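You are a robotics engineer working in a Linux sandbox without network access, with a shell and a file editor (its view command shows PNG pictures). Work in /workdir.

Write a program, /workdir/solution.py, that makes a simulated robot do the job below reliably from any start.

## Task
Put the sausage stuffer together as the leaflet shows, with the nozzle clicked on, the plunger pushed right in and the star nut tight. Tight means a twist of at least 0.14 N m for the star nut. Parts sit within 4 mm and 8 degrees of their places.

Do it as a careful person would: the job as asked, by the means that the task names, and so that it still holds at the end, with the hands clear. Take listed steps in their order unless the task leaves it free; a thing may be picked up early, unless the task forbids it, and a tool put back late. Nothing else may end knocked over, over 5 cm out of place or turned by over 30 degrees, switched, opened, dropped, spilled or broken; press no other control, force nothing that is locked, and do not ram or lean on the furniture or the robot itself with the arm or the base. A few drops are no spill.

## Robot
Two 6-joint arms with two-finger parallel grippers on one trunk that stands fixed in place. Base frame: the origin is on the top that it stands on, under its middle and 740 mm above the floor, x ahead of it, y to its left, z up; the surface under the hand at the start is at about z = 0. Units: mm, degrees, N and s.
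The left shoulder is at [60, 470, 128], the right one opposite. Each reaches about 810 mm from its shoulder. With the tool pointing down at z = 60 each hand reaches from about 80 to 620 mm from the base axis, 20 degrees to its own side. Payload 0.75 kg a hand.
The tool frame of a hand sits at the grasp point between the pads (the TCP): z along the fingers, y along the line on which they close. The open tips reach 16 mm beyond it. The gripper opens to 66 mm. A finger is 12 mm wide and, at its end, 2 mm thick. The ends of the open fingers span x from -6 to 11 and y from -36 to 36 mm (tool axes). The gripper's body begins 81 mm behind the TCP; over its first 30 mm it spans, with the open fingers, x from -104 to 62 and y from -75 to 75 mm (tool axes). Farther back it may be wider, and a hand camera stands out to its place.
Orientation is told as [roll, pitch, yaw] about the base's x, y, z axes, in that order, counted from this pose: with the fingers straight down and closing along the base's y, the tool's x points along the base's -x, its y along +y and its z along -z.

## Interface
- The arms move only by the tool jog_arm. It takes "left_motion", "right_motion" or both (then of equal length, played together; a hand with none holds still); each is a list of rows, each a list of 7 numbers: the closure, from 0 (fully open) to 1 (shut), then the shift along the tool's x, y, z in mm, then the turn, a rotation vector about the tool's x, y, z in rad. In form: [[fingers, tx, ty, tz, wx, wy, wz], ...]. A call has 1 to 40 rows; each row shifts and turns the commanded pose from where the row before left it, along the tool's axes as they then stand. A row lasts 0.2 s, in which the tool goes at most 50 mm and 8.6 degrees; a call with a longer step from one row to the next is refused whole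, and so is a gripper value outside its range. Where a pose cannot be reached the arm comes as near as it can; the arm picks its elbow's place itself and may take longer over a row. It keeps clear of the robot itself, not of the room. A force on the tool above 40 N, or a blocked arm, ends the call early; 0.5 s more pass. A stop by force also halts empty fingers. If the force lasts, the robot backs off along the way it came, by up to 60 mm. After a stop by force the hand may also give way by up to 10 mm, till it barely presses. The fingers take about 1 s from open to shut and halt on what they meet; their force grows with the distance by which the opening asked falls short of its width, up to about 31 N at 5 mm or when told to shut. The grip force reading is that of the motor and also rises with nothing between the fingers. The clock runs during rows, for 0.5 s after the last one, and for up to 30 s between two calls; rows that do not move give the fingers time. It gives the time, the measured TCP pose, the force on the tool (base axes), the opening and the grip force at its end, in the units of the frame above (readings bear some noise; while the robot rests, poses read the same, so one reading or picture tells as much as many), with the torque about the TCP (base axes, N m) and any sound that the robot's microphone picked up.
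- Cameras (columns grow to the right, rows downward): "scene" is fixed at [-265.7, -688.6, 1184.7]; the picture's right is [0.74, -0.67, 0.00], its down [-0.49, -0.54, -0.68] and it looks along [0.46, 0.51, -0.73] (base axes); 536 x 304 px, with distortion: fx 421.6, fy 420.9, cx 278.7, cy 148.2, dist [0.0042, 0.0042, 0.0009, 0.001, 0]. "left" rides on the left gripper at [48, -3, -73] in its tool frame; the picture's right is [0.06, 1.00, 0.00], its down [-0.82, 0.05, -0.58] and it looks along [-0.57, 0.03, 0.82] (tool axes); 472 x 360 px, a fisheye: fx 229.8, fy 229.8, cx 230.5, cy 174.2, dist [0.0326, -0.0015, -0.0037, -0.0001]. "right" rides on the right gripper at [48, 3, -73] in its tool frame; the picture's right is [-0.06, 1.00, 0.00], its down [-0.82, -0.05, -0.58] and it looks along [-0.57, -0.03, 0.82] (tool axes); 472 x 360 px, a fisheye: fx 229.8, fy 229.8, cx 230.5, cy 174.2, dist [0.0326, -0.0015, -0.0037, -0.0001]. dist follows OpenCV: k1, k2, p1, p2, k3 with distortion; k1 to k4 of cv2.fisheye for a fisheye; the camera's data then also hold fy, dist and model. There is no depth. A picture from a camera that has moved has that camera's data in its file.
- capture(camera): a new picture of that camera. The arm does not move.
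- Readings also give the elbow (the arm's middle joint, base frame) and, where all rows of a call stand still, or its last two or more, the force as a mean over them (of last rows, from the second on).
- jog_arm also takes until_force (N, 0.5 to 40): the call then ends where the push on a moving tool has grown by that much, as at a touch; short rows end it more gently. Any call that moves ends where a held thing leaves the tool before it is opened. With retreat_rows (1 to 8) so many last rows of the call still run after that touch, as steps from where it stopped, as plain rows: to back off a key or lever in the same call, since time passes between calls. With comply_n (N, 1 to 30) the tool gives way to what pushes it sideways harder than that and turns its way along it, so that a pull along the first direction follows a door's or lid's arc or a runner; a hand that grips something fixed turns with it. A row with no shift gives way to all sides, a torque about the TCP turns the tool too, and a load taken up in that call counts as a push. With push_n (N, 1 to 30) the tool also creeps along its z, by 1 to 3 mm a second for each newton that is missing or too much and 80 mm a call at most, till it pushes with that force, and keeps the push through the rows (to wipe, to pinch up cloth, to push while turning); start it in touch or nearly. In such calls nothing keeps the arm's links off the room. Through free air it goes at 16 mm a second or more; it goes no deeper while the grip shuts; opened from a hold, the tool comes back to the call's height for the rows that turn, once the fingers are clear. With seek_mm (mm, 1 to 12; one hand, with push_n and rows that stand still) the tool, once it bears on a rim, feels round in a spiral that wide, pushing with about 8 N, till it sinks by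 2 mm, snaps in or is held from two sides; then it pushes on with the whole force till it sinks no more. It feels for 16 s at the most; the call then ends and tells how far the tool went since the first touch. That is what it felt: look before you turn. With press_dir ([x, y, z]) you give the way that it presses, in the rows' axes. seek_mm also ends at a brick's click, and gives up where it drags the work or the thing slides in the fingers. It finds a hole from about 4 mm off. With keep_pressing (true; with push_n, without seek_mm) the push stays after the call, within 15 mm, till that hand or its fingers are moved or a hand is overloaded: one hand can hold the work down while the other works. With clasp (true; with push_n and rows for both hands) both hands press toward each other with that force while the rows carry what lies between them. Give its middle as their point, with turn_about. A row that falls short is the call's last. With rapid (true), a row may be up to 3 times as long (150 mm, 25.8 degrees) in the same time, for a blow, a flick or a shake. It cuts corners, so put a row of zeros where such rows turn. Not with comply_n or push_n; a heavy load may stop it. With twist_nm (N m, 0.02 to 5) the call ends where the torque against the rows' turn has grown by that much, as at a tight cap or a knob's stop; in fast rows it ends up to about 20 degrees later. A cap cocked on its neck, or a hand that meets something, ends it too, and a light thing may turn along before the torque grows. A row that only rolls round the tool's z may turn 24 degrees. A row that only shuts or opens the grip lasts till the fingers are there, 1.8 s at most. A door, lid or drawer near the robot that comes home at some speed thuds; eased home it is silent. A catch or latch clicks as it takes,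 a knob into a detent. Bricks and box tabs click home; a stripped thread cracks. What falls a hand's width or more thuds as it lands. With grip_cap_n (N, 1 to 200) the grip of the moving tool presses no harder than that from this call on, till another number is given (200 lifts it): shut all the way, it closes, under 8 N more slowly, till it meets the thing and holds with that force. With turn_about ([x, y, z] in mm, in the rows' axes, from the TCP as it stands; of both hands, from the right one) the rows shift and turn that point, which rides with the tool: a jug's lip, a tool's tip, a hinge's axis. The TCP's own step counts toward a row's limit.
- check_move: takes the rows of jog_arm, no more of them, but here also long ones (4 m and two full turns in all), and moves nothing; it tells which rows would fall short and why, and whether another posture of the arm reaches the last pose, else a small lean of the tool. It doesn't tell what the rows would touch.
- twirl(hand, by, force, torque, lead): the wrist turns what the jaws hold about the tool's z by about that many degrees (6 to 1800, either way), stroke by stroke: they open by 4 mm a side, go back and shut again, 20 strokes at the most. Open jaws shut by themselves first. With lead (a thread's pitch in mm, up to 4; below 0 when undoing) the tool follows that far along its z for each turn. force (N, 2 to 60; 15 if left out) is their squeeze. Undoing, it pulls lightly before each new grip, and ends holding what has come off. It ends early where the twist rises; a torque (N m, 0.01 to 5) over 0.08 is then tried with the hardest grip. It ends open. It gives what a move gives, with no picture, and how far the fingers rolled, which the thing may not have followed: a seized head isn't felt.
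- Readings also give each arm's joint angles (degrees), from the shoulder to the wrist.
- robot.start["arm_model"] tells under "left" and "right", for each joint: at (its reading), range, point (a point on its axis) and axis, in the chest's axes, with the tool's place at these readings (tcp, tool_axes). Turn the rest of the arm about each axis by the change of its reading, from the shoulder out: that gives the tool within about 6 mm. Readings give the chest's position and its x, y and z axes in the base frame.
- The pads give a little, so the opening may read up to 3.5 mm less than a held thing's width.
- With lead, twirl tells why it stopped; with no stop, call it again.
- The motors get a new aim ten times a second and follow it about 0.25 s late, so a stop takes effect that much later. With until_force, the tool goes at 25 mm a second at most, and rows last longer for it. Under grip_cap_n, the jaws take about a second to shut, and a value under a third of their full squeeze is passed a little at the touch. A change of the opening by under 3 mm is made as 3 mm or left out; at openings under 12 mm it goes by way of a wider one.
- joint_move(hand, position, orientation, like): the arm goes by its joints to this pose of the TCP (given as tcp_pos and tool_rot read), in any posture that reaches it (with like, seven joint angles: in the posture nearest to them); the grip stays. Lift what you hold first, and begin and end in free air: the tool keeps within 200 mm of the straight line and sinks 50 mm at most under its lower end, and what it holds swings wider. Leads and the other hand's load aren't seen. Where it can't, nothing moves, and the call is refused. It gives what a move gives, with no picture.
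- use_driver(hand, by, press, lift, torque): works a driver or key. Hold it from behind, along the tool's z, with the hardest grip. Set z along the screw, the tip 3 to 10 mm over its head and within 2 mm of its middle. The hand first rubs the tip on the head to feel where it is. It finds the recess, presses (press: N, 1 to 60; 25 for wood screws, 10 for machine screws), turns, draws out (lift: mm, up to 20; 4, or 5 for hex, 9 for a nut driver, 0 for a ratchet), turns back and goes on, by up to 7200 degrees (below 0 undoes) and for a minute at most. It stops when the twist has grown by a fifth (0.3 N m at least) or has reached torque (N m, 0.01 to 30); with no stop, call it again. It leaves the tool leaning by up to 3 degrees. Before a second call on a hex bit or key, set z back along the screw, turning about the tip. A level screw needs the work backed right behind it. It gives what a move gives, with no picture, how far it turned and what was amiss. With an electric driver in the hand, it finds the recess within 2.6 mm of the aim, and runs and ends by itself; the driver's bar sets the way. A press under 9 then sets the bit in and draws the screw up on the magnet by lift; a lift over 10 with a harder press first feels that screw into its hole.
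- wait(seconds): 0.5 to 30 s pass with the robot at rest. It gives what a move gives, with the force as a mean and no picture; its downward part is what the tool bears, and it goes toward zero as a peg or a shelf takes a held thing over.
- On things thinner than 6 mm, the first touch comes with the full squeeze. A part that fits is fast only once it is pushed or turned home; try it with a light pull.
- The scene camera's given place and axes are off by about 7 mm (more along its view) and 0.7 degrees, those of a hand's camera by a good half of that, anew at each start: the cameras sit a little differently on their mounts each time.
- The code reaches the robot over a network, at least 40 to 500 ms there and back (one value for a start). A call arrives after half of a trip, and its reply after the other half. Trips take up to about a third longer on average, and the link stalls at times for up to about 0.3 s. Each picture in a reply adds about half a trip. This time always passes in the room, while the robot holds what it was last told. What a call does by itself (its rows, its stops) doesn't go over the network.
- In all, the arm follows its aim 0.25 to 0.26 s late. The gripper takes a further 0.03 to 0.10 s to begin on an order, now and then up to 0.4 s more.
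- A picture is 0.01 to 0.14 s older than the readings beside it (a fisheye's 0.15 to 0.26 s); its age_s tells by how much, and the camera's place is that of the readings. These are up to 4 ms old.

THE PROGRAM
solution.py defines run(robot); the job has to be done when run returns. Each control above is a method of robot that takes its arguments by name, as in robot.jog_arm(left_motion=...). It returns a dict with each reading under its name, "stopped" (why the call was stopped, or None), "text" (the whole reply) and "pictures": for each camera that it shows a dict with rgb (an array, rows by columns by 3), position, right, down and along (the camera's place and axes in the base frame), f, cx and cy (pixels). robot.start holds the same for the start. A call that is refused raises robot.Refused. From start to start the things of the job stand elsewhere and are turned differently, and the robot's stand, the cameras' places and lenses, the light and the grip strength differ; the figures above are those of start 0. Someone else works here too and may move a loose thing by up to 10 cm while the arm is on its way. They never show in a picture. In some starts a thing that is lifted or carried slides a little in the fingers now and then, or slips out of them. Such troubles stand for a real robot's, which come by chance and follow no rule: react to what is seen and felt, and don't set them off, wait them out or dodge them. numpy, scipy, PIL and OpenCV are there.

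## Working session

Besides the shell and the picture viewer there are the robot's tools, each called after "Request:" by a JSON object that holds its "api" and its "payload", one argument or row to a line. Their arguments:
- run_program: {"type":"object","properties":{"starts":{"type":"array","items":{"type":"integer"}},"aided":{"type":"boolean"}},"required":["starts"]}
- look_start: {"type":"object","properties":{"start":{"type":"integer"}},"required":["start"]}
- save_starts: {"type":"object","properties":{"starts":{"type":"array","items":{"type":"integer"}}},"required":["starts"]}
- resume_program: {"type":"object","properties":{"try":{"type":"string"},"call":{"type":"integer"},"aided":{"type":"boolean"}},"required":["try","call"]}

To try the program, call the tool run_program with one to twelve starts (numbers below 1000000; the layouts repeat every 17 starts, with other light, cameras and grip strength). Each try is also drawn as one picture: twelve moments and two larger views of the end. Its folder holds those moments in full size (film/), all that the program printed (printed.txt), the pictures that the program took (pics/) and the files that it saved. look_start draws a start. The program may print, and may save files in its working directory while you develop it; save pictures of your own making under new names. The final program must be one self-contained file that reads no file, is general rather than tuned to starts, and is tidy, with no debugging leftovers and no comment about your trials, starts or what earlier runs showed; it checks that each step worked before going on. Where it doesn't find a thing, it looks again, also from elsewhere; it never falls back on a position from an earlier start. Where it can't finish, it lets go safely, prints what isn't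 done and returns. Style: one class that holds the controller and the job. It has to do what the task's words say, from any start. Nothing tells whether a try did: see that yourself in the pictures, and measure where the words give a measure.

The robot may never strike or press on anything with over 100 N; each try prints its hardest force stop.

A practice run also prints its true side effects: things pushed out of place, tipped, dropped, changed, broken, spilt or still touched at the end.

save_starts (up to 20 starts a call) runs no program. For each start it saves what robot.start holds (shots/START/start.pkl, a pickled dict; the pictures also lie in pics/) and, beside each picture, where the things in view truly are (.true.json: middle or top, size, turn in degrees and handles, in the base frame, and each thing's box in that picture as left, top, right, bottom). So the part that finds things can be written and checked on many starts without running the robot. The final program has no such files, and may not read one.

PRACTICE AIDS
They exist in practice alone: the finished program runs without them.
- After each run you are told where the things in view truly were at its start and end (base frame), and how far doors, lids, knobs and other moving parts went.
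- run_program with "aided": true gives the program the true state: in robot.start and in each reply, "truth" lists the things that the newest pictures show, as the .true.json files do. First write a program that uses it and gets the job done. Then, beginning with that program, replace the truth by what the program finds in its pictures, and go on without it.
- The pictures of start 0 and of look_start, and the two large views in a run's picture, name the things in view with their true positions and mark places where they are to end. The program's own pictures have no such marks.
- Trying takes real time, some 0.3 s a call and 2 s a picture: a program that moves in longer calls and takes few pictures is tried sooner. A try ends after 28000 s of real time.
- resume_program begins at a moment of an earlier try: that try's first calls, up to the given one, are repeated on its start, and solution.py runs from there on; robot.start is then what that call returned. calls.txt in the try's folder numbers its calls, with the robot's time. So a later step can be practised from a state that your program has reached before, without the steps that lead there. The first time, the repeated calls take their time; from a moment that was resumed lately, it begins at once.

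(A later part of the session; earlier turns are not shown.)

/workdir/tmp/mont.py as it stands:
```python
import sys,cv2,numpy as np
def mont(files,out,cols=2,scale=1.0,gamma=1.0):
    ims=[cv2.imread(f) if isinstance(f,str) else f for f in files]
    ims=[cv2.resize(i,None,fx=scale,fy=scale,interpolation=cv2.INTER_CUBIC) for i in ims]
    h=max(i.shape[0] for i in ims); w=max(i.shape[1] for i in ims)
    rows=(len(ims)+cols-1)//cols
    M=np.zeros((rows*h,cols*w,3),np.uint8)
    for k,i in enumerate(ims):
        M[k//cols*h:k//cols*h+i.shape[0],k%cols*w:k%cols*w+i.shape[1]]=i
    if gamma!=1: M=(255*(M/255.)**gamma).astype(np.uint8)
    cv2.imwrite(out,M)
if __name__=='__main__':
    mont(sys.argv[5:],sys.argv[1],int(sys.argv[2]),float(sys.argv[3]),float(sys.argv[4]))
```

View /workdir/tmp/a.png

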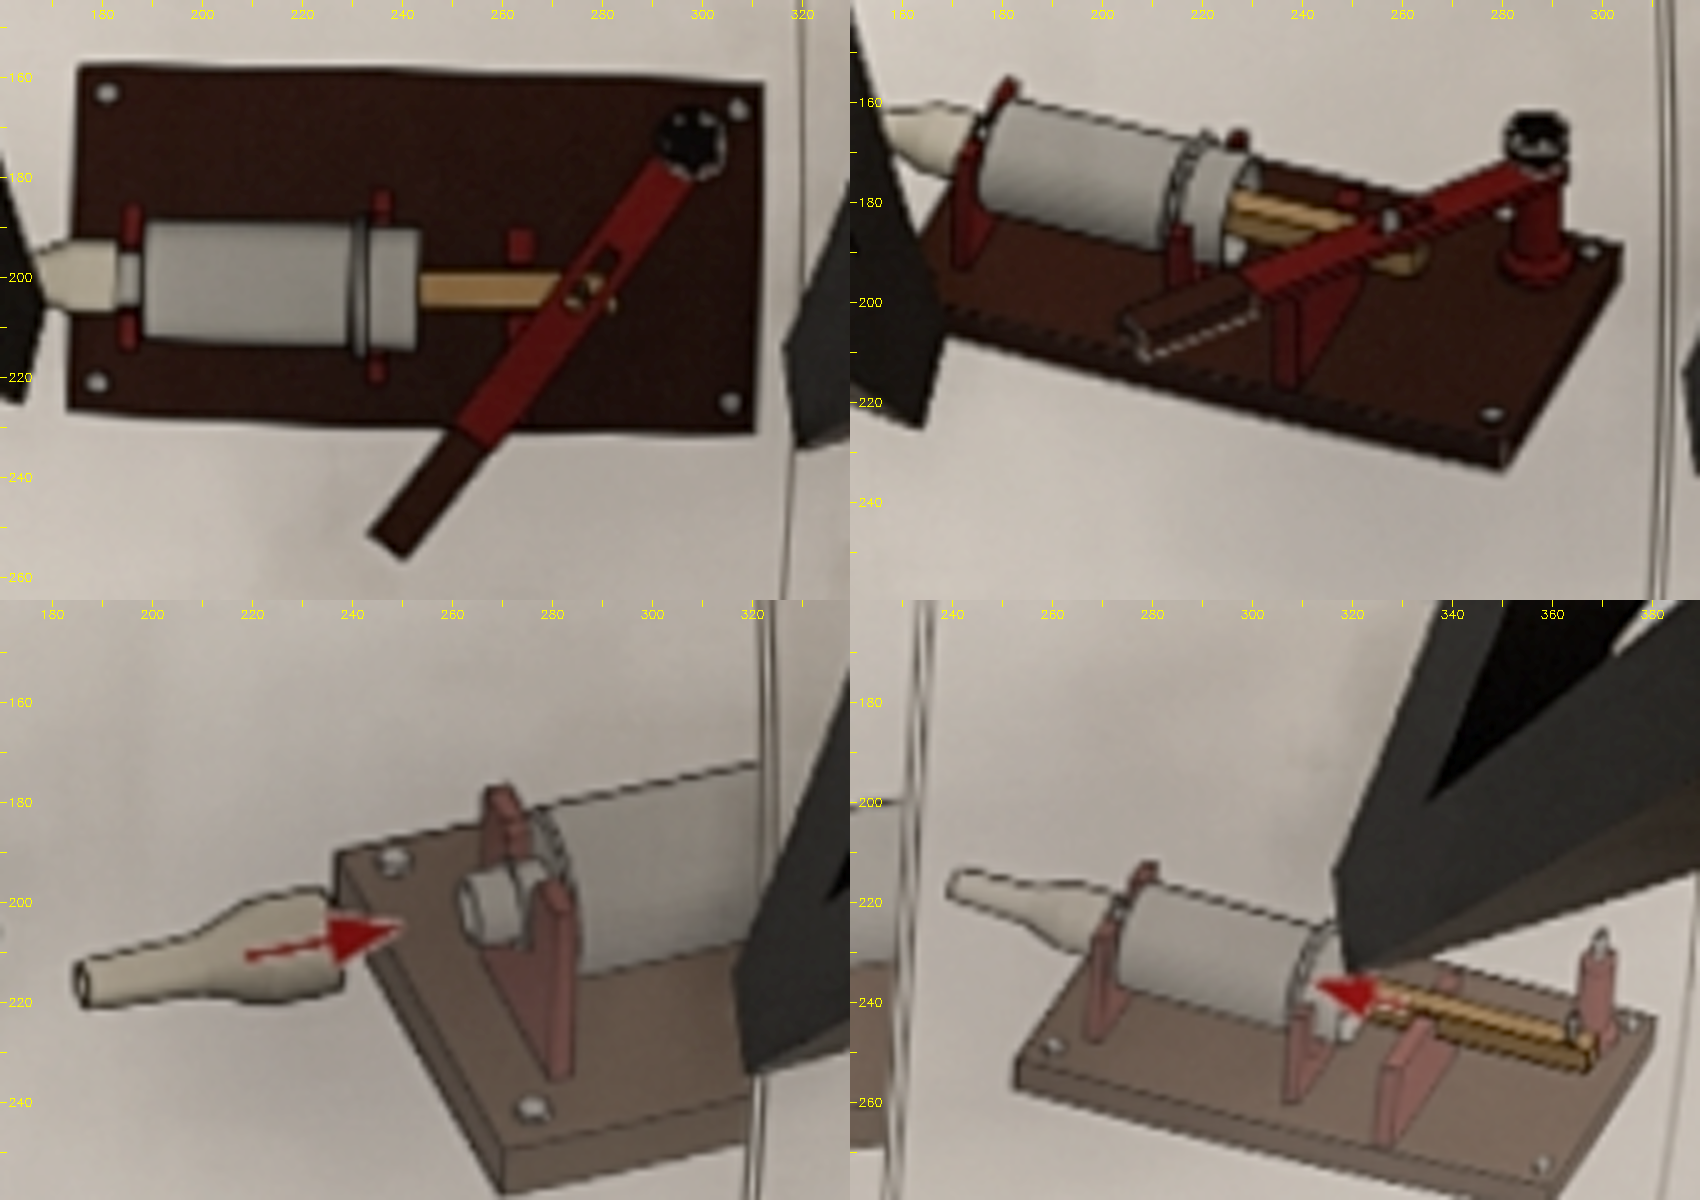

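View /workdir/tmp/b.png

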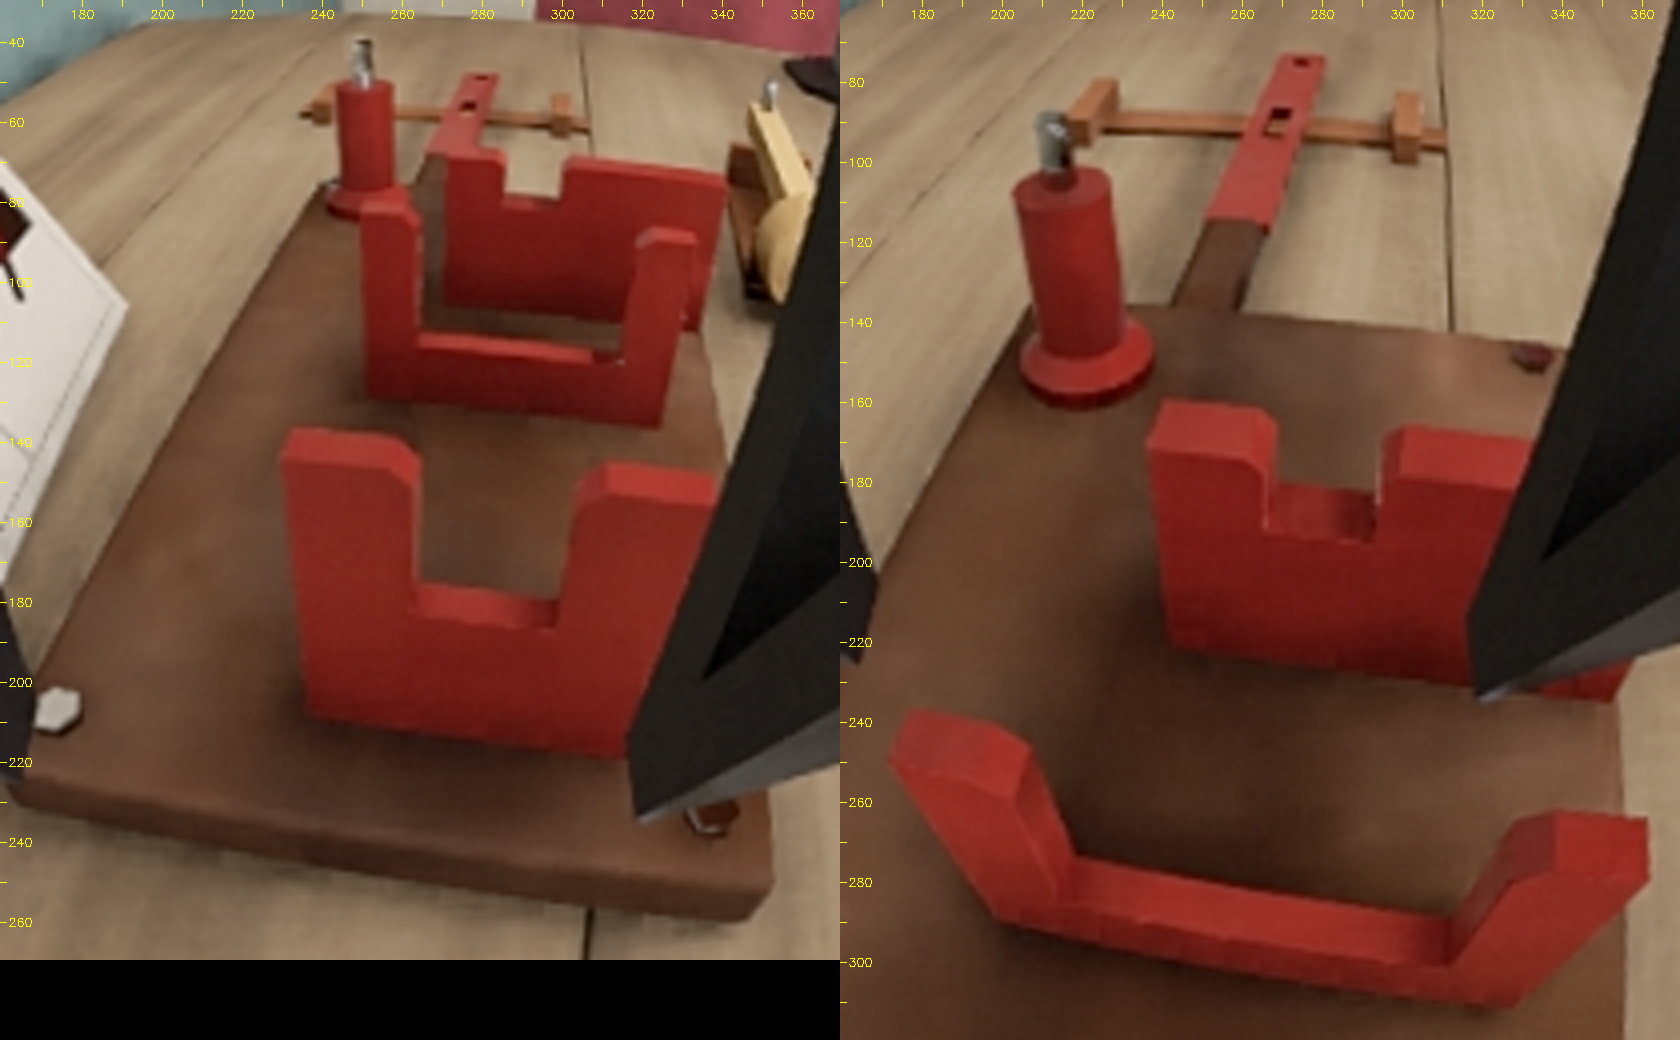

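```bash
cd /workdir; cat > tmp/geo.py <<'E'
import numpy as np, cv2
from types import SimpleNamespace as NS
from scipy.spatial import ConvexHull
from scipy.spatial.transform import Rotation as Rot

def frame(R=np.eye(3), p=(0,0,0)):
    T=np.eye(4); T[:3,:3]=R; T[:3,3]=p; return T
def inv(T): return frame(T[:3,:3].T,-T[:3,:3].T@T[:3,3])
def apply(T,P): return np.asarray(P,float)@T[:3,:3].T+T[:3,3]
def rotvec(v): return Rot.from_rotvec(v).as_matrix()
def twist(d): return frame(rotvec(d[3:6]),d[:3])
def untwist(T): return np.r_[T[:3,3],Rot.from_matrix(T[:3,:3]).as_rotvec()]
def rz(a): return rotvec([0,0,np.radians(a)])
def unit(v): return v/(np.linalg.norm(v,axis=-1,keepdims=True)+1e-12)
def cam_pose(pic):
    R=np.array([pic['right'],pic['down'],pic['along']],float).T
    U,_,V=np.linalg.svd(R); return frame(U@V,pic['position'])
def project(P,pic):
    k=pic['dist']
    if pic['model']=='fisheye':
        r=np.hypot(P[...,0],P[...,1])+1e-9; t=np.arctan2(r,P[...,2]); t2=np.minimum(t,1.45)**2
        s=t*(1+t2*(k[0]+t2*(k[1]+t2*(k[2]+t2*k[3]))))/r
        x,y=P[...,0]*s,P[...,1]*s
    else:
        z=np.maximum(P[...,2],1); a,b=P[...,0]/z,P[...,1]/z; r2=a*a+b*b; s=1+r2*(k[0]+r2*(k[1]+r2*k[4]))
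        x=a*s+2*k[2]*a*b+k[3]*(r2+2*a*a); y=b*s+k[2]*(r2+2*b*b)+2*k[3]*a*b
    return np.stack([pic['f']*x+pic['cx'],pic['fy']*y+pic['cy']],-1)
def rays(px,pic):
    px=np.asarray(px,float); k=pic['dist']
    x=(px[...,0]-pic['cx'])/pic['f']; y=(px[...,1]-pic['cy'])/pic['fy']
    if pic['model']!='fisheye': return unit(np.stack([x,y,np.ones_like(x)],-1))
    d=np.hypot(x,y)+1e-9; t=d.copy()
    for _ in range(8):
        t2=t*t; t=d/(1+t2*(k[0]+t2*(k[1]+t2*(k[2]+t2*k[3]))))
    return np.stack([x/d*np.sin(t),y/d*np.sin(t),np.cos(t)],-1)

def _axes(axis): return np.roll(np.eye(3),-axis-1,0)   # rows: first, second, axis
def hull(P): 
    return np.unique(np.round(ConvexHull(P).equations,6),axis=0)
def prism(outline,axis,lo,hi,tone,pieces=None,counts=None,step=3.,hole=False):
    """outline counter-clockwise in the two axes after `axis`"""
    A=_axes(axis); Q=np.array(outline,float); E=[]; m=len(Q)
    D=np.roll(Q,-1,0)-Q; N=unit(np.c_[D[:,1],-D[:,0],np.zeros(m)])*(-1 if hole else 1)
    cnt=[]
    def line(a,b,n1,n2):
        n=counts[len(cnt)] if counts else max(1,int(np.linalg.norm(b-a)/step)); cnt.append(n)
        s=((np.arange(n)+.5)/n)[:,None]
        E.append(np.stack(np.broadcast_arrays(a+s*(b-a),unit(b-a),n1,n2),1))
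    for i in range(m):
        for h,s in((lo,-1.),(hi,1.)): line(np.r_[Q[i],h],np.r_[Q[i]+D[i],h],N[i],np.array([0,0,s]))
        if not hole: line(np.r_[Q[i],lo],np.r_[Q[i],hi],N[i-1],N[i])
    solids=[] if hole else [np.array([[*q,h] for q in Q[list(idx)] for h in(lo,hi)])@A for idx in (pieces or [range(m)])]
    return NS(edges=np.concatenate(E)@A,rings=np.zeros((0,9)),solids=solids,tone=tone,counts=cnt)
def box(lo,hi,tone,**k):
    return prism([(lo[0],lo[1]),(hi[0],lo[1]),(hi[0],hi[1]),(lo[0],hi[1])],2,lo[2],hi[2],tone,**k)
def lathe(profile,axis,centre,tone,counts=None,step=3.,crease=25):
    """profile: (height, radius) from the low end to the high end, outside"""
    A=_axes(axis); Q=np.array(profile,float); c=np.r_[centre,0.]
    D=np.diff(Q,axis=0); N=unit(np.c_[-D[:,1],D[:,0]])   # (axial, radial)
    E=[np.zeros((0,4,3))];G=[np.zeros((0,9))];solids=[];cnt=[]
    def count(n):
        cnt.append(counts[len(cnt)] if counts else max(1,int(n))); return cnt[-1]
    for i in range(1,len(Q)-1):
        if N[i-1]@N[i]>np.cos(np.radians(crease)): continue
        n=count(max(12,2*np.pi*Q[i,1]/step)); a=2*np.pi*(np.arange(n)+.5)/n
        r=np.c_[np.cos(a),np.sin(a),0*a]; z=np.array([0,0,1.])
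        E.append(np.stack([c+Q[i,1]*r+Q[i,0]*z,np.cross(z,r),N[i-1,1]*r+N[i-1,0]*z,N[i,1]*r+N[i,0]*z],1))
    a=np.arange(16)*np.pi/8
    for i in range(len(D)):
        if N[i,1]<.3: continue
        n=count(D[i,0]/step)
        q=Q[i]+((np.arange(n)+.5)/n)[:,None]*D[i]
        G.append(np.c_[(c+q[:,:1]*[0,0,1])@A,np.tile(A[2],(n,1)),q[:,1],np.tile(N[i],(n,1))])
        solids.append(np.array([c+[r*np.cos(t),r*np.sin(t),h] for h,r in Q[i:i+2] for t in a])@A)
    return NS(edges=np.concatenate(E)@A,rings=np.concatenate(G),solids=solids,tone=tone,counts=cnt)
def model(*parts,planes=True):
    m=NS(parts=parts,edges=np.concatenate([p.edges for p in parts]),rings=np.concatenate([p.rings for p in parts]),
         tone=np.array([p.tone for p in parts for _ in p.edges]+[p.tone for p in parts for _ in p.rings]))
    m.solids=[s for p in parts for s in p.solids]
    if planes: m.hulls=[hull(s) for s in m.solids]
    return m
def outline_points(m,eye):
    """all edge samples for an eye at `eye`: point, tangent, outward, seen, silhouette"""
    P,T,N1,N2=m.edges.transpose(1,0,2); v=unit(eye-P)
    f1,f2=(N1*v).sum(1),(N2*v).sum(1)
    seen=np.maximum(f1,f2)>0.02; sil=np.minimum(f1,f2)<0.02
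    out=[(P,T,N1+N2,seen,sil,m.tone[:len(P)])]
    if len(m.rings):
        c,a,r,na,nr=m.rings[:,:3],m.rings[:,3:6],m.rings[:,6],m.rings[:,7],m.rings[:,8]
        e=eye-c; h=(e*a).sum(1); e=e-h[:,None]*a; d=np.linalg.norm(e,axis=1); e=unit(e)
        cs=(r-h*na/nr)/d; ok=abs(cs)<.98; cs=np.clip(cs,-1,1)
        for s in(1,-1):
            u=cs[:,None]*e+s*np.sqrt(1-cs**2)[:,None]*np.cross(a,e)
            out.append((c+r[:,None]*u,nr[:,None]*a-na[:,None]*u,nr[:,None]*u+na[:,None]*a,ok,np.ones(len(c),bool),m.tone[len(P):]))
    return [np.concatenate(x) for x in zip(*out)]
def entry(hulls,eye,P,shrink=0.):
    """for rays eye->P (t=1 at P): the least t at which a solid is entered"""
    d=P-eye; best=np.full(len(P),np.inf)
    for H in hulls:
        a=H[:,:3]@eye+H[:,3]+shrink; b=d@H[:,:3].T
        with np.errstate(divide='ignore',invalid='ignore'): t=-a/b
        tin=np.where(b<0,t,-np.inf).max(1); tout=np.where(b>=0,t,np.inf).min(1)
        best=np.where((tin<tout)&(tout>0),np.minimum(best,tin),best)
    return best
def visible(m,T,pic,others=()):
    """T: object in camera frame"""
    eye=inv(T)[:3,3]
    P,Tn,O,seen,sil,tone=outline_points(m,eye)
    idx=np.flatnonzero(seen)
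    Pc=apply(T,P[idx]); px=project(Pc,pic); h,w=pic['rgb'].shape[:2]
    ok=(px[:,0]>2)&(px[:,0]<w-3)&(px[:,1]>2)&(px[:,1]<h-3)&(Pc[:,2]>0.45*np.linalg.norm(Pc,axis=1))
    idx=idx[ok]
    ok=entry(m.hulls,eye,P[idx],0.35)>1
    for mo,To in others:
        ok&=entry(mo.hulls,inv(To)[:3,3],apply(inv(To)@T,P[idx]),-0.5)>1
    idx=idx[ok]
    Pc=apply(T,P[idx]); px=project(Pc,pic)
    t=project(Pc+0.1*Tn[idx]@T[:3,:3].T,pic)-px; n=unit(t[:,::-1]*[1,-1])
    o=project(Pc+0.1*O[idx]@T[:3,:3].T,pic)-px
    n*=np.where((n*o).sum(1)<0,-1,1)[:,None]
    return NS(idx=idx,P=P[idx],Pc=Pc,px=px,n=n,sil=sil[idx],tone=tone[idx],len=np.linalg.norm(t,axis=1)*10)
def sample(img,px):
    px=px.astype(np.float32)
    return cv2.remap(img,px[...,0],px[...,1],cv2.INTER_LINEAR,borderMode=cv2.BORDER_REPLICATE)
def overlay(pic,items,s=3,gamma=.75,rot=True):
    im=cv2.resize(np.ascontiguousarray(pic['rgb'][:,:,::-1]),None,fx=s,fy=s,interpolation=cv2.INTER_CUBIC)
    im=(255*(im/255.)**gamma).astype(np.uint8)
    for k,(m,T) in enumerate(items):
        v=visible(m,T,pic,[it for j,it in enumerate(items) if j!=k])
        for p,si in zip(v.px,v.sil):
            cv2.circle(im,tuple(np.round(((p+.5)*s-.5)*16).astype(int)),int(8+4*s/2),(0,255,0) if si else (255,255,0),-1,cv2.LINE_AA,4)
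    return np.ascontiguousarray(im[::-1,::-1]) if rot else im
E
cat > tmp/tri.py <<'E'
import sys,pickle; sys.path.insert(0,'tmp')
from geo import *
L=pickle.load(open('runs/004_start5/log.pkl','rb'))
def hit(i,x,y,z):
    p=L[i]; C=cam_pose(p); d=C[:3,:3]@rays([471-x,359-y],p); return np.round(C[:3,3]+d*(z-C[2,3])/d[2],1)
for z in (16,):
  print('near-left bolt',hit(5,221,276,z),hit(6,290,292,z),hit(8,199,292,z),hit(9,115,268,z),hit(12,83,275,z))
  print('far-left bolt',hit(5,231,130,z),hit(6,192,173,z),hit(7,174,207,z),hit(11,126,318,z))
  print('near-right bolt',hit(13,350,294,z),hit(9,427,282,z),hit(16,347,295,z),hit(15,332,149,z))
E
python3 tmp/tri.py
```

```text
near-left bolt [308.2 234.1  16. ] [309.8 237.2  16. ] [311.8 244.9  16. ] [308.9 246.   16. ] [310.  251.5  16. ]
far-left bolt [451.6 232.1  16. ] [449.3 240.1  16. ] [456.6 230.6  16. ] [451.3 240.6  16. ]
near-right bolt [304.4 -64.6  16. ] [299.9 -91.5  16. ] [315.5 -55.   16. ] [306.6 -84.3  16. ]
```

```bash
cd /workdir; cat > tmp/fit0.py <<'E'
from geo import *
def prep(pic):
    if 'img' not in pic:
        im=pic['rgb'].astype(np.float32)
        im=cv2.GaussianBlur(im,(0,0),0.7)
        l=np.log(im+12); y=l.mean(2)
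        pic['img']=np.dstack([y,2*(l[...,0]-l[...,1]),2*(l[...,2]-l[...,1])]).astype(np.float32)
        v=cv2.GaussianBlur(im,(0,0),1.5)
        mx=v.max(2); mn=v.min(2)
        dark=((mx<np.percentile(mx,80)*0.42)&(mx-mn<0.22*mx+4)).astype(np.uint8)
        n,lab=cv2.connectedComponents(cv2.morphologyEx(dark,cv2.MORPH_OPEN,np.ones((3,3))))
        keep=np.unique(np.r_[lab[-3],lab[:,2],lab[:,-3]]); keep=keep[keep>0]
        pic['mask']=cv2.dilate(np.isin(lab,keep).astype(np.uint8),np.ones((7,7)))
    return pic
def jac(v,pic):
    """d(normal offset)/d(twist in camera frame about the origin)"""
    g=np.stack([((project(v.Pc+0.05*e,pic)-v.px)*v.n).sum(1)/0.05 for e in np.eye(3)],1)
    return g
def profiles(v,pic,L):
    d=np.arange(-L-1,L+1.01,.5)
    px=v.px[:,None]+d[None,:,None]*v.n[:,None]; t=v.n[:,None,::-1]*[1,-1]
    S=(sample(pic['img'],px)+sample(pic['img'],px+t)+sample(pic['img'],px-t))/3
    G=np.linalg.norm(S[:,4:]-S[:,:-4],axis=2)
    M=sample(pic['mask'],px)[:,2:-2]>0
    return d[2:-2],G,M
def peaks(v,pic,L,sig,floor=0.05):
    d,G,M=profiles(v,pic,L)
    pk=(G[:,1:-1]>=G[:,:-2])&(G[:,1:-1]>G[:,2:])&~M[:,1:-1]
    den=G[:,:-2]+G[:,2:]-2*G[:,1:-1]
    off=d[1:-1]+0.25*np.clip((G[:,:-2]-G[:,2:])/np.minimum(den,-1e-6),-1,1)
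    st=G[:,1:-1]**2/(G[:,1:-1]**2+(2*floor)**2)*pk
    sc=st*np.exp(-.5*(off/sig)**2)
    k=sc.argmax(1); r=np.arange(len(k))
    return off[r,k],sc[r,k]*~M[:,len(d)//2]
def fitpose(m,T,pic,sigs=(12,9,6,4,3,2,1.5,1.2,1,1),others=(),prior=(30,.15)):
    prep(pic); T0=T
    for sig in sigs:
        v=visible(m,T,pic,others)
        off,w=peaks(v,pic,int(2.5*sig+1),sig)
        g=jac(v,pic)@T[:3,:3]; J=np.c_[g,np.cross(v.P,g)]
        Pi=np.diag([prior[0]**-2.]*3+[prior[1]**-2.]*3)*sig**2*10
        d=np.linalg.solve(J.T@(J*w[:,None])+Pi,J.T@(w*off)-Pi@untwist(inv(T0)@T)*0.1)
        T=T@twist(d)
    return T,w.mean(),np.sqrt((w*off**2).sum()/w.sum())
def bundle(build,par,free,obs,sigs,fixpose=False,verbose=True,intr=False):
    """obs: list of [pic,T]; build(par,counts)->model"""
    for sig in sigs:
        m=build(par,None,True); counts=[p.counts for p in m.parts]
        ms=[build({**par,k:par[k]+.05},counts,False) for k in free]
        nf=len(free)+(4 if intr else 0); H=np.eye(nf)*0.02*sig**2; b=np.zeros(nf); back=[]; tot=[]
        for o in obs:
            pic,T=o[0],o[1]; prep(pic); eye=inv(T)[:3,3]
            v=visible(m,T,pic,o[2] if len(o)>2 else ()); off,w=peaks(v,pic,int(2.5*sig+1),sig)
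            w=w*np.where(v.sil,1,.5)
            g=jac(v,pic)@T[:3,:3]; J=np.c_[g,np.cross(v.P,g)]
            K=np.stack([((outline_points(q,eye)[0][v.idx]-v.P)*g).sum(1)/.05 for q in ms],1) if ms else np.zeros((len(g),0))
            if intr:
                q=v.px-[pic['cx'],pic['cy']]; rn=(q*v.n).sum(1)/pic['f']
                K=np.c_[K,rn,v.n,rn*(q**2).sum(1)/pic['f']**2]
            A=J.T@(J*w[:,None])+np.diag([.01]*3+[100]*3)*sig**2*(1e9 if fixpose else 1); Ai=np.linalg.inv(A); B=J.T@(K*w[:,None]); c=J.T@(w*off)
            H+=K.T@(K*w[:,None])-B.T@Ai@B; b+=K.T@(w*off)-B.T@Ai@c; back.append((Ai,B,c)); tot.append([w.sum(),(w*off**2).sum(),len(w)])
        x=np.linalg.solve(H,b)
        for k,dx in zip(free,x): par[k]+=dx
        if intr:
            for o in obs:
                p=o[0]; p['f']+=x[-4]; p['fy']+=x[-4]; p['cx']+=x[-3]; p['cy']+=x[-2]; p['dist']=np.array(p['dist'])+[x[-1]/p['f'],0,0,0]
        for o,(Ai,B,c) in zip(obs,back): o[1]=o[1]@twist(Ai@(c-B@x))
        tot=np.array(tot); s=tot.sum(0)
    if verbose:
        sd=np.sqrt(np.diag(np.linalg.inv(H)))*.7
        print('q %.2f rms %.2f'%(s[0]/s[2],np.sqrt(s[1]/s[0])),np.round(tot[:,0]/tot[:,2],2))
        print(', '.join(f'{k}={par[k]:.2f}({e:.2f})' for k,e in zip(free,sd)))
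        if intr: p=obs[0][0]; print(p['f'],p['cx'],p['cy'],p['dist'],sd[-4:])
    return par
E
cat > tmp/basem.py <<'E'
from geo import *
BP=dict(u0=-162,u1=162,v0=-82,v1=82,zt=14,zb=0,ax=-18,
 fu0=-139,fu1=-131,fw=34,fs=14.5,fz=44,ft=76,fc=3,
 ru0=-21,ru1=-13,rw=45,rs=30,rz=28,rt=68,rc=3,
 gu0=43,gu1=55,gv0=-80,gv1=10,gs=9.5,gz=50,gt=66,gc=2,
 pu=128,pv=50,pr=12,pz=68,fr=17,fh=20,sr=4,sz=88,bi=14,br=6,bh=4)
def cradle(u0,u1,v0,v1,ax,s,zb,z,t,c,counts):
    o=[(v0,zb),(v1,zb),(v1,t),(ax+s+c,t),(ax+s,t-c),(ax+s,z),(ax-s,z),(ax-s,t-c),(ax-s-c,t),(v0,t)]
    p=prism(o,0,u0,u1,'red',counts=counts)
    p.solids=[np.array([[u,*q] for u in(u0,u1) for q in Q]) for Q in([(v0,zb),(v1,zb),(v1,z),(v0,z)],[(v1,z)]+o[2:6],o[6:]+[(v0,z)])]
    return p
def base(P,counts=None,planes=True):
    p=NS(**P); c=iter(counts or [None]*20)
    parts=[box((p.u0,p.v0,p.zb),(p.u1,p.v1,p.zt),'brown',counts=next(c),step=6),
      cradle(p.fu0,p.fu1,p.ax-p.fw,p.ax+p.fw,p.ax,p.fs,p.zt,p.fz,p.ft,p.fc,next(c)),
      cradle(p.ru0,p.ru1,p.ax-p.rw,p.ax+p.rw,p.ax,p.rs,p.zt,p.rz,p.rt,p.rc,next(c)),
      cradle(p.gu0,p.gu1,p.gv0,p.gv1,p.ax,p.gs,p.zt,p.gz,p.gt,p.gc,next(c)),
      lathe([(p.zt,0),(p.zt,p.fr),(p.fh,p.fr),(p.fh,p.pr),(p.pz,p.pr),(p.pz,0)],2,(p.pu,p.pv),'red',counts=next(c)),
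      lathe([(p.pz,p.sr),(p.sz,p.sr),(p.sz,0)],2,(p.pu,p.pv),'steel',counts=next(c),step=2)]
    return model(*parts,planes=planes)
E
cat > tmp/t1.py <<'E'
import sys,pickle; sys.path.insert(0,'tmp')
from fit0 import *; from basem import *; from mont import mont
L=pickle.load(open('runs/004_start5/log.pkl','rb'))[5:]
W=frame(rz(-90),(380,85,0)); m=base(BP)
obs=[]
for p in L:
    T=inv(cam_pose(p))@W; T,q,r=fitpose(m,T,p,sigs=(20,16,12,12,9,9,6,6,4,4,3,3)); obs.append([p,T]); print(q,r,np.round(untwist(inv(W)@cam_pose(p)@T)*[1,1,1,57,57,57],1))
mont([overlay(p,[(m,T)],s=1) for p,T in obs],'tmp/a.png',4)
pickle.dump([T for p,T in obs],open('tmp/T5.pkl','wb'))
E
python3 tmp/t1.py
```

```text
0.6053420651057804 1.1368711857031337 [ 2.3 -3.1 22.  -4.7 -3.4 -0.3]
0.4555158490174215 1.2797963677430497 [-6.6 -3.  14.1 -4.9 -1.1  0.5]
0.7673152233537627 1.4145057934627736 [-8.   1.  25.  -4.4 -1.9  0.8]
0.5900338661105456 1.4168929293080599 [-11.7  -1.    5.   -6.1  -0.3   1.9]
0.51607629559517 1.0770072563092192 [-2.3 -2.4 16.9 -5.3 -2.5 -1.1]
0.6903579630965725 1.28670862625899 [-8.6 -2.7 10.3 -5.5 -1.3  0.7]
0.758942479659352 1.4740962567238804 [-5.2 -0.2 14.2 -4.4 -2.4  0.4]
0.5579156578671018 1.0986874941835665 [-13.8  -2.4   0.8  -5.1  -0.2   1.5]
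0.6666781416133892 1.0201986724160341 [-8.9  1.9 12.2 -4.9 -2.9 -2.1]
0.7790213591301769 1.2017897902333676 [-11.4  -2.3   5.8  -5.4  -1.7  -0.1]
0.7719747030588211 1.3437262851093754 [-9.2 -0.6  9.9 -4.4 -1.1  1. ]
0.7139081160600743 1.357897933772586 [-15.8  -4.    2.5  -5.5  -0.9   0.8]
```

View /workdir/tmp/a.png

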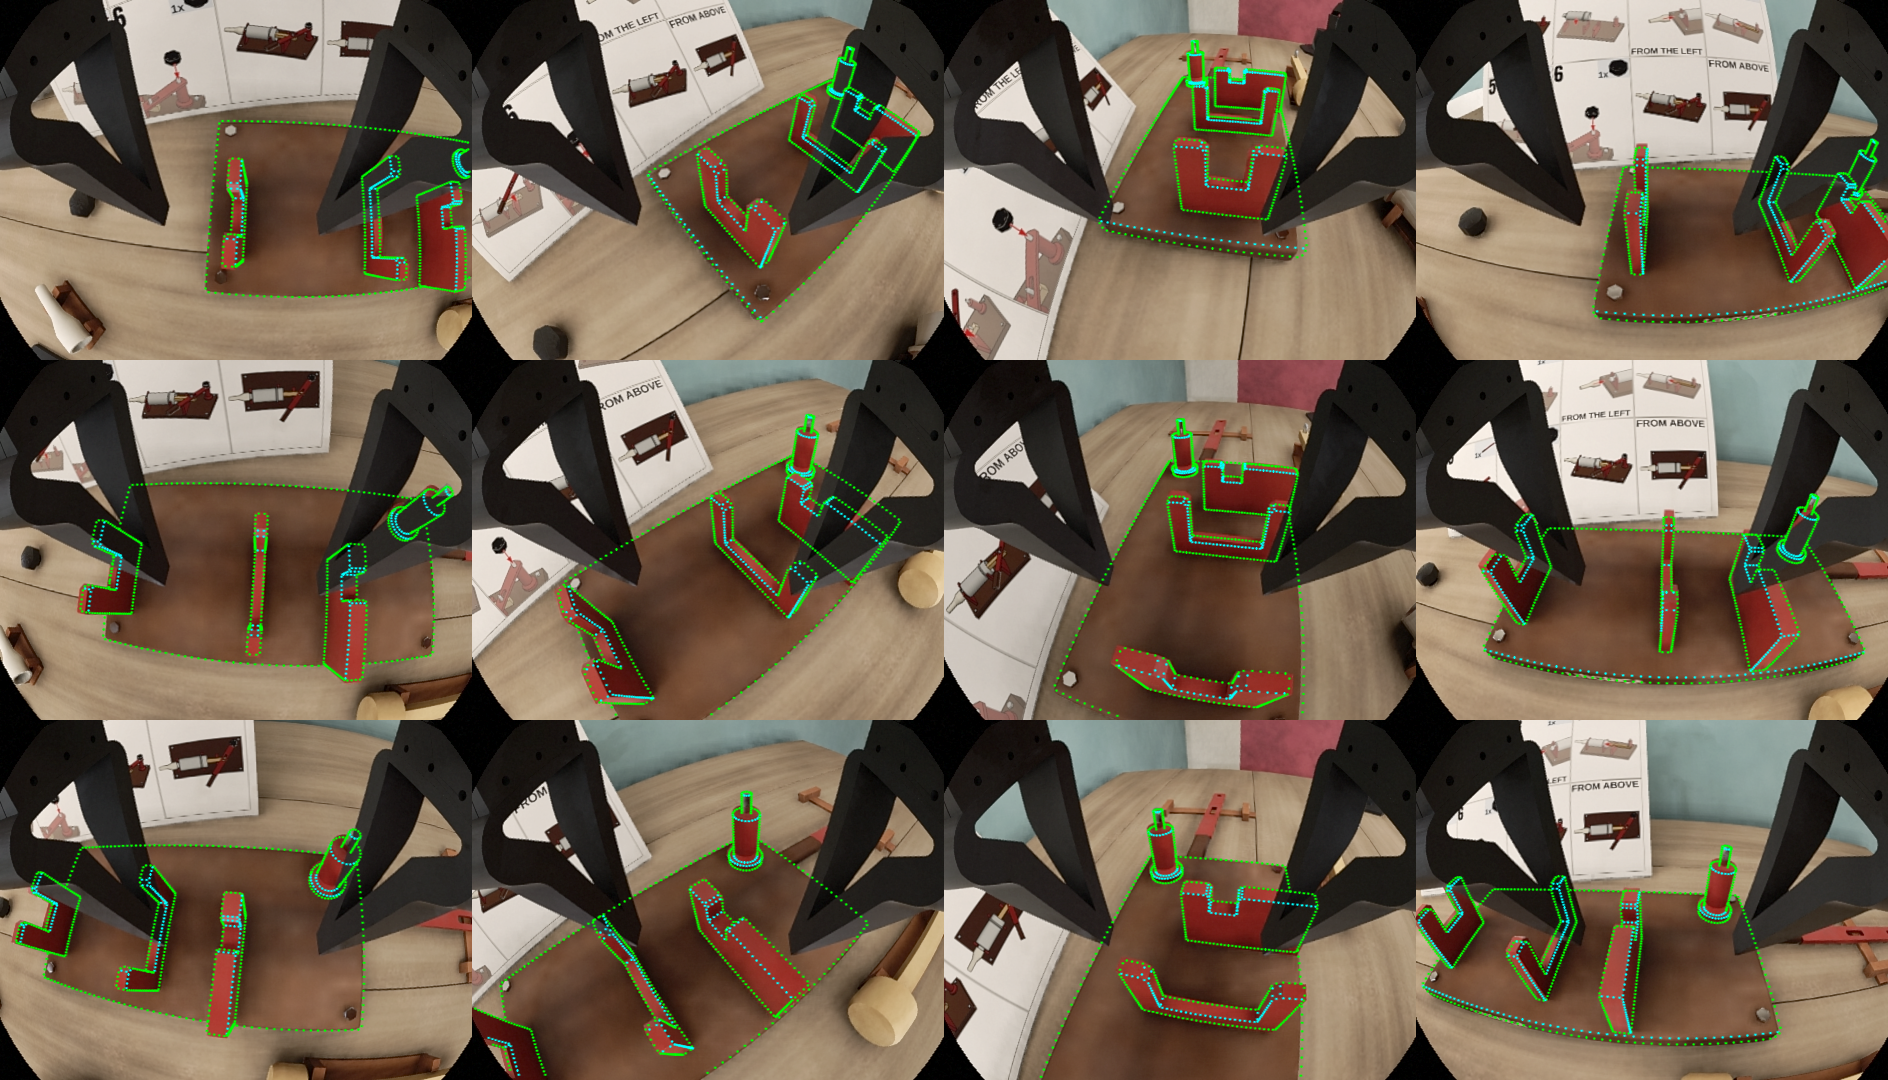

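```bash
cd /workdir; cat > tmp/t2.py <<'E'
import sys,pickle; sys.path.insert(0,'tmp')
from fit0 import *; from basem import *; from mont import mont
L=pickle.load(open('runs/004_start5/log.pkl','rb'))[5:]
obs=[list(x) for x in zip(L,pickle.load(open('tmp/T5.pkl','rb')))]
P=dict(BP); free=[k for k in P if k not in('u0','u1','zb','v0','bi','br','bh')]
bundle(base,P,free,obs,(4,4,3,3,3,2,2,2,1.5,1.5,1,1,1,1))
m=base(P)
mont([overlay(obs[i][0],[(m,obs[i][1])],s=4)[0:1100,560:1500] for i in (2,10)],'tmp/a.png',2)
pickle.dump((P,[T for p,T in obs]),open('tmp/T5b.pkl','wb'))
bundle(base,P,free,obs,(1.5,1.5,1,1,1,1,1,1),intr=True)
E
python3 tmp/t2.py
```

```text
q 0.55 rms 0.44 [0.53 0.4  0.64 0.46 0.48 0.59 0.63 0.46 0.55 0.64 0.65 0.59]
v1=80.80(0.10), zt=17.84(0.22), ax=-17.29(0.06), fu0=-137.47(0.08), fu1=-129.25(0.08), fw=33.82(0.05), fs=13.05(0.04), fz=53.64(0.25), ft=86.00(0.24), fc=3.80(0.11), ru0=-19.32(0.09), ru1=-10.96(0.09), rw=43.94(0.04), rs=29.10(0.05), rz=37.83(0.24), rt=77.85(0.24), rc=4.08(0.12), gu0=43.46(0.10), gu1=55.68(0.10), gv0=-79.28(0.06), gv1=10.79(0.09), gs=9.16(0.06), gz=56.55(0.25), gt=73.08(0.23), gc=2.63(0.11), pu=129.31(0.14), pv=53.44(0.11), pr=11.14(0.05), pz=73.03(0.26), fr=17.75(0.08), fh=22.55(0.28), sr=3.51(0.07), sz=91.50(0.28)
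q 0.55 rms 0.44 [0.53 0.4  0.64 0.46 0.48 0.59 0.63 0.46 0.55 0.64 0.65 0.59]
v1=80.65(0.11), zt=17.86(0.22), ax=-17.32(0.06), fu0=-137.41(0.08), fu1=-129.23(0.08), fw=33.84(0.05), fs=13.04(0.05), fz=53.75(0.25), ft=86.07(0.24), fc=3.80(0.11), ru0=-19.32(0.09), ru1=-10.95(0.10), rw=43.90(0.05), rs=29.07(0.05), rz=37.74(0.24), rt=77.83(0.24), rc=4.07(0.12), gu0=43.41(0.11), gu1=55.61(0.11), gv0=-79.29(0.07), gv1=10.77(0.09), gs=9.14(0.06), gz=56.58(0.26), gt=73.15(0.23), gc=2.63(0.11), pu=129.25(0.15), pv=53.53(0.12), pr=11.12(0.05), pz=72.96(0.26), fr=17.91(0.08), fh=23.00(0.28), sr=3.52(0.07), sz=91.48(0.28)
230.27589048138603 229.77388991585497 173.60070000087987 [ 0.02810314 -0.0015     -0.0037     -0.0001    ] [0.25092743 0.48555327 0.37367351 0.14182243]
```

View /workdir/tmp/a.png

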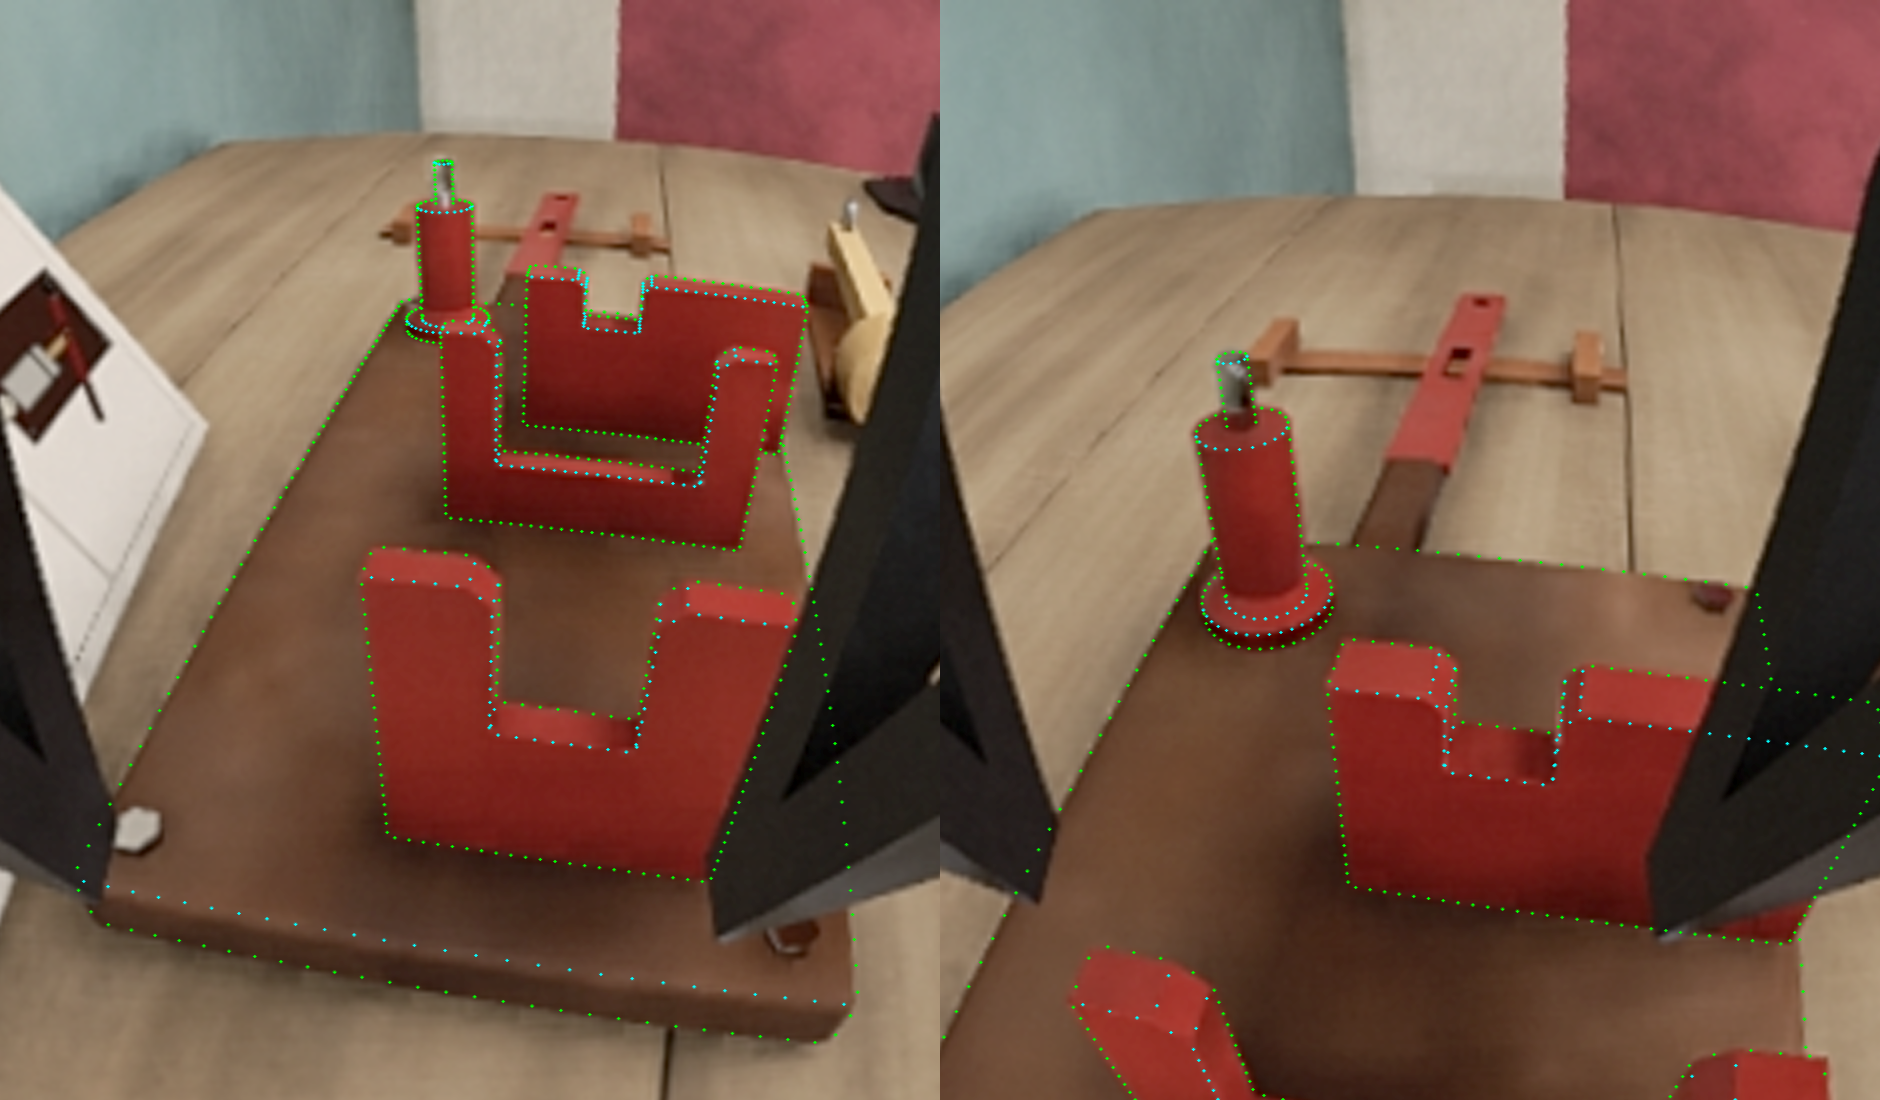

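```bash
cd /workdir; python3 tmp/mont.py tmp/a.png 4 1 1 shots/{1,2,3,4,6,7,8,9,10,11,12,13,14,15,16,5}/pics/000_left.png; python3 tmp/mont.py tmp/b.png 4 1 1 shots/{1,2,3,4,6,7,8,9,10,11,12,13,14,15,16,5}/pics/000_right.png
```

```text
(no output)
```

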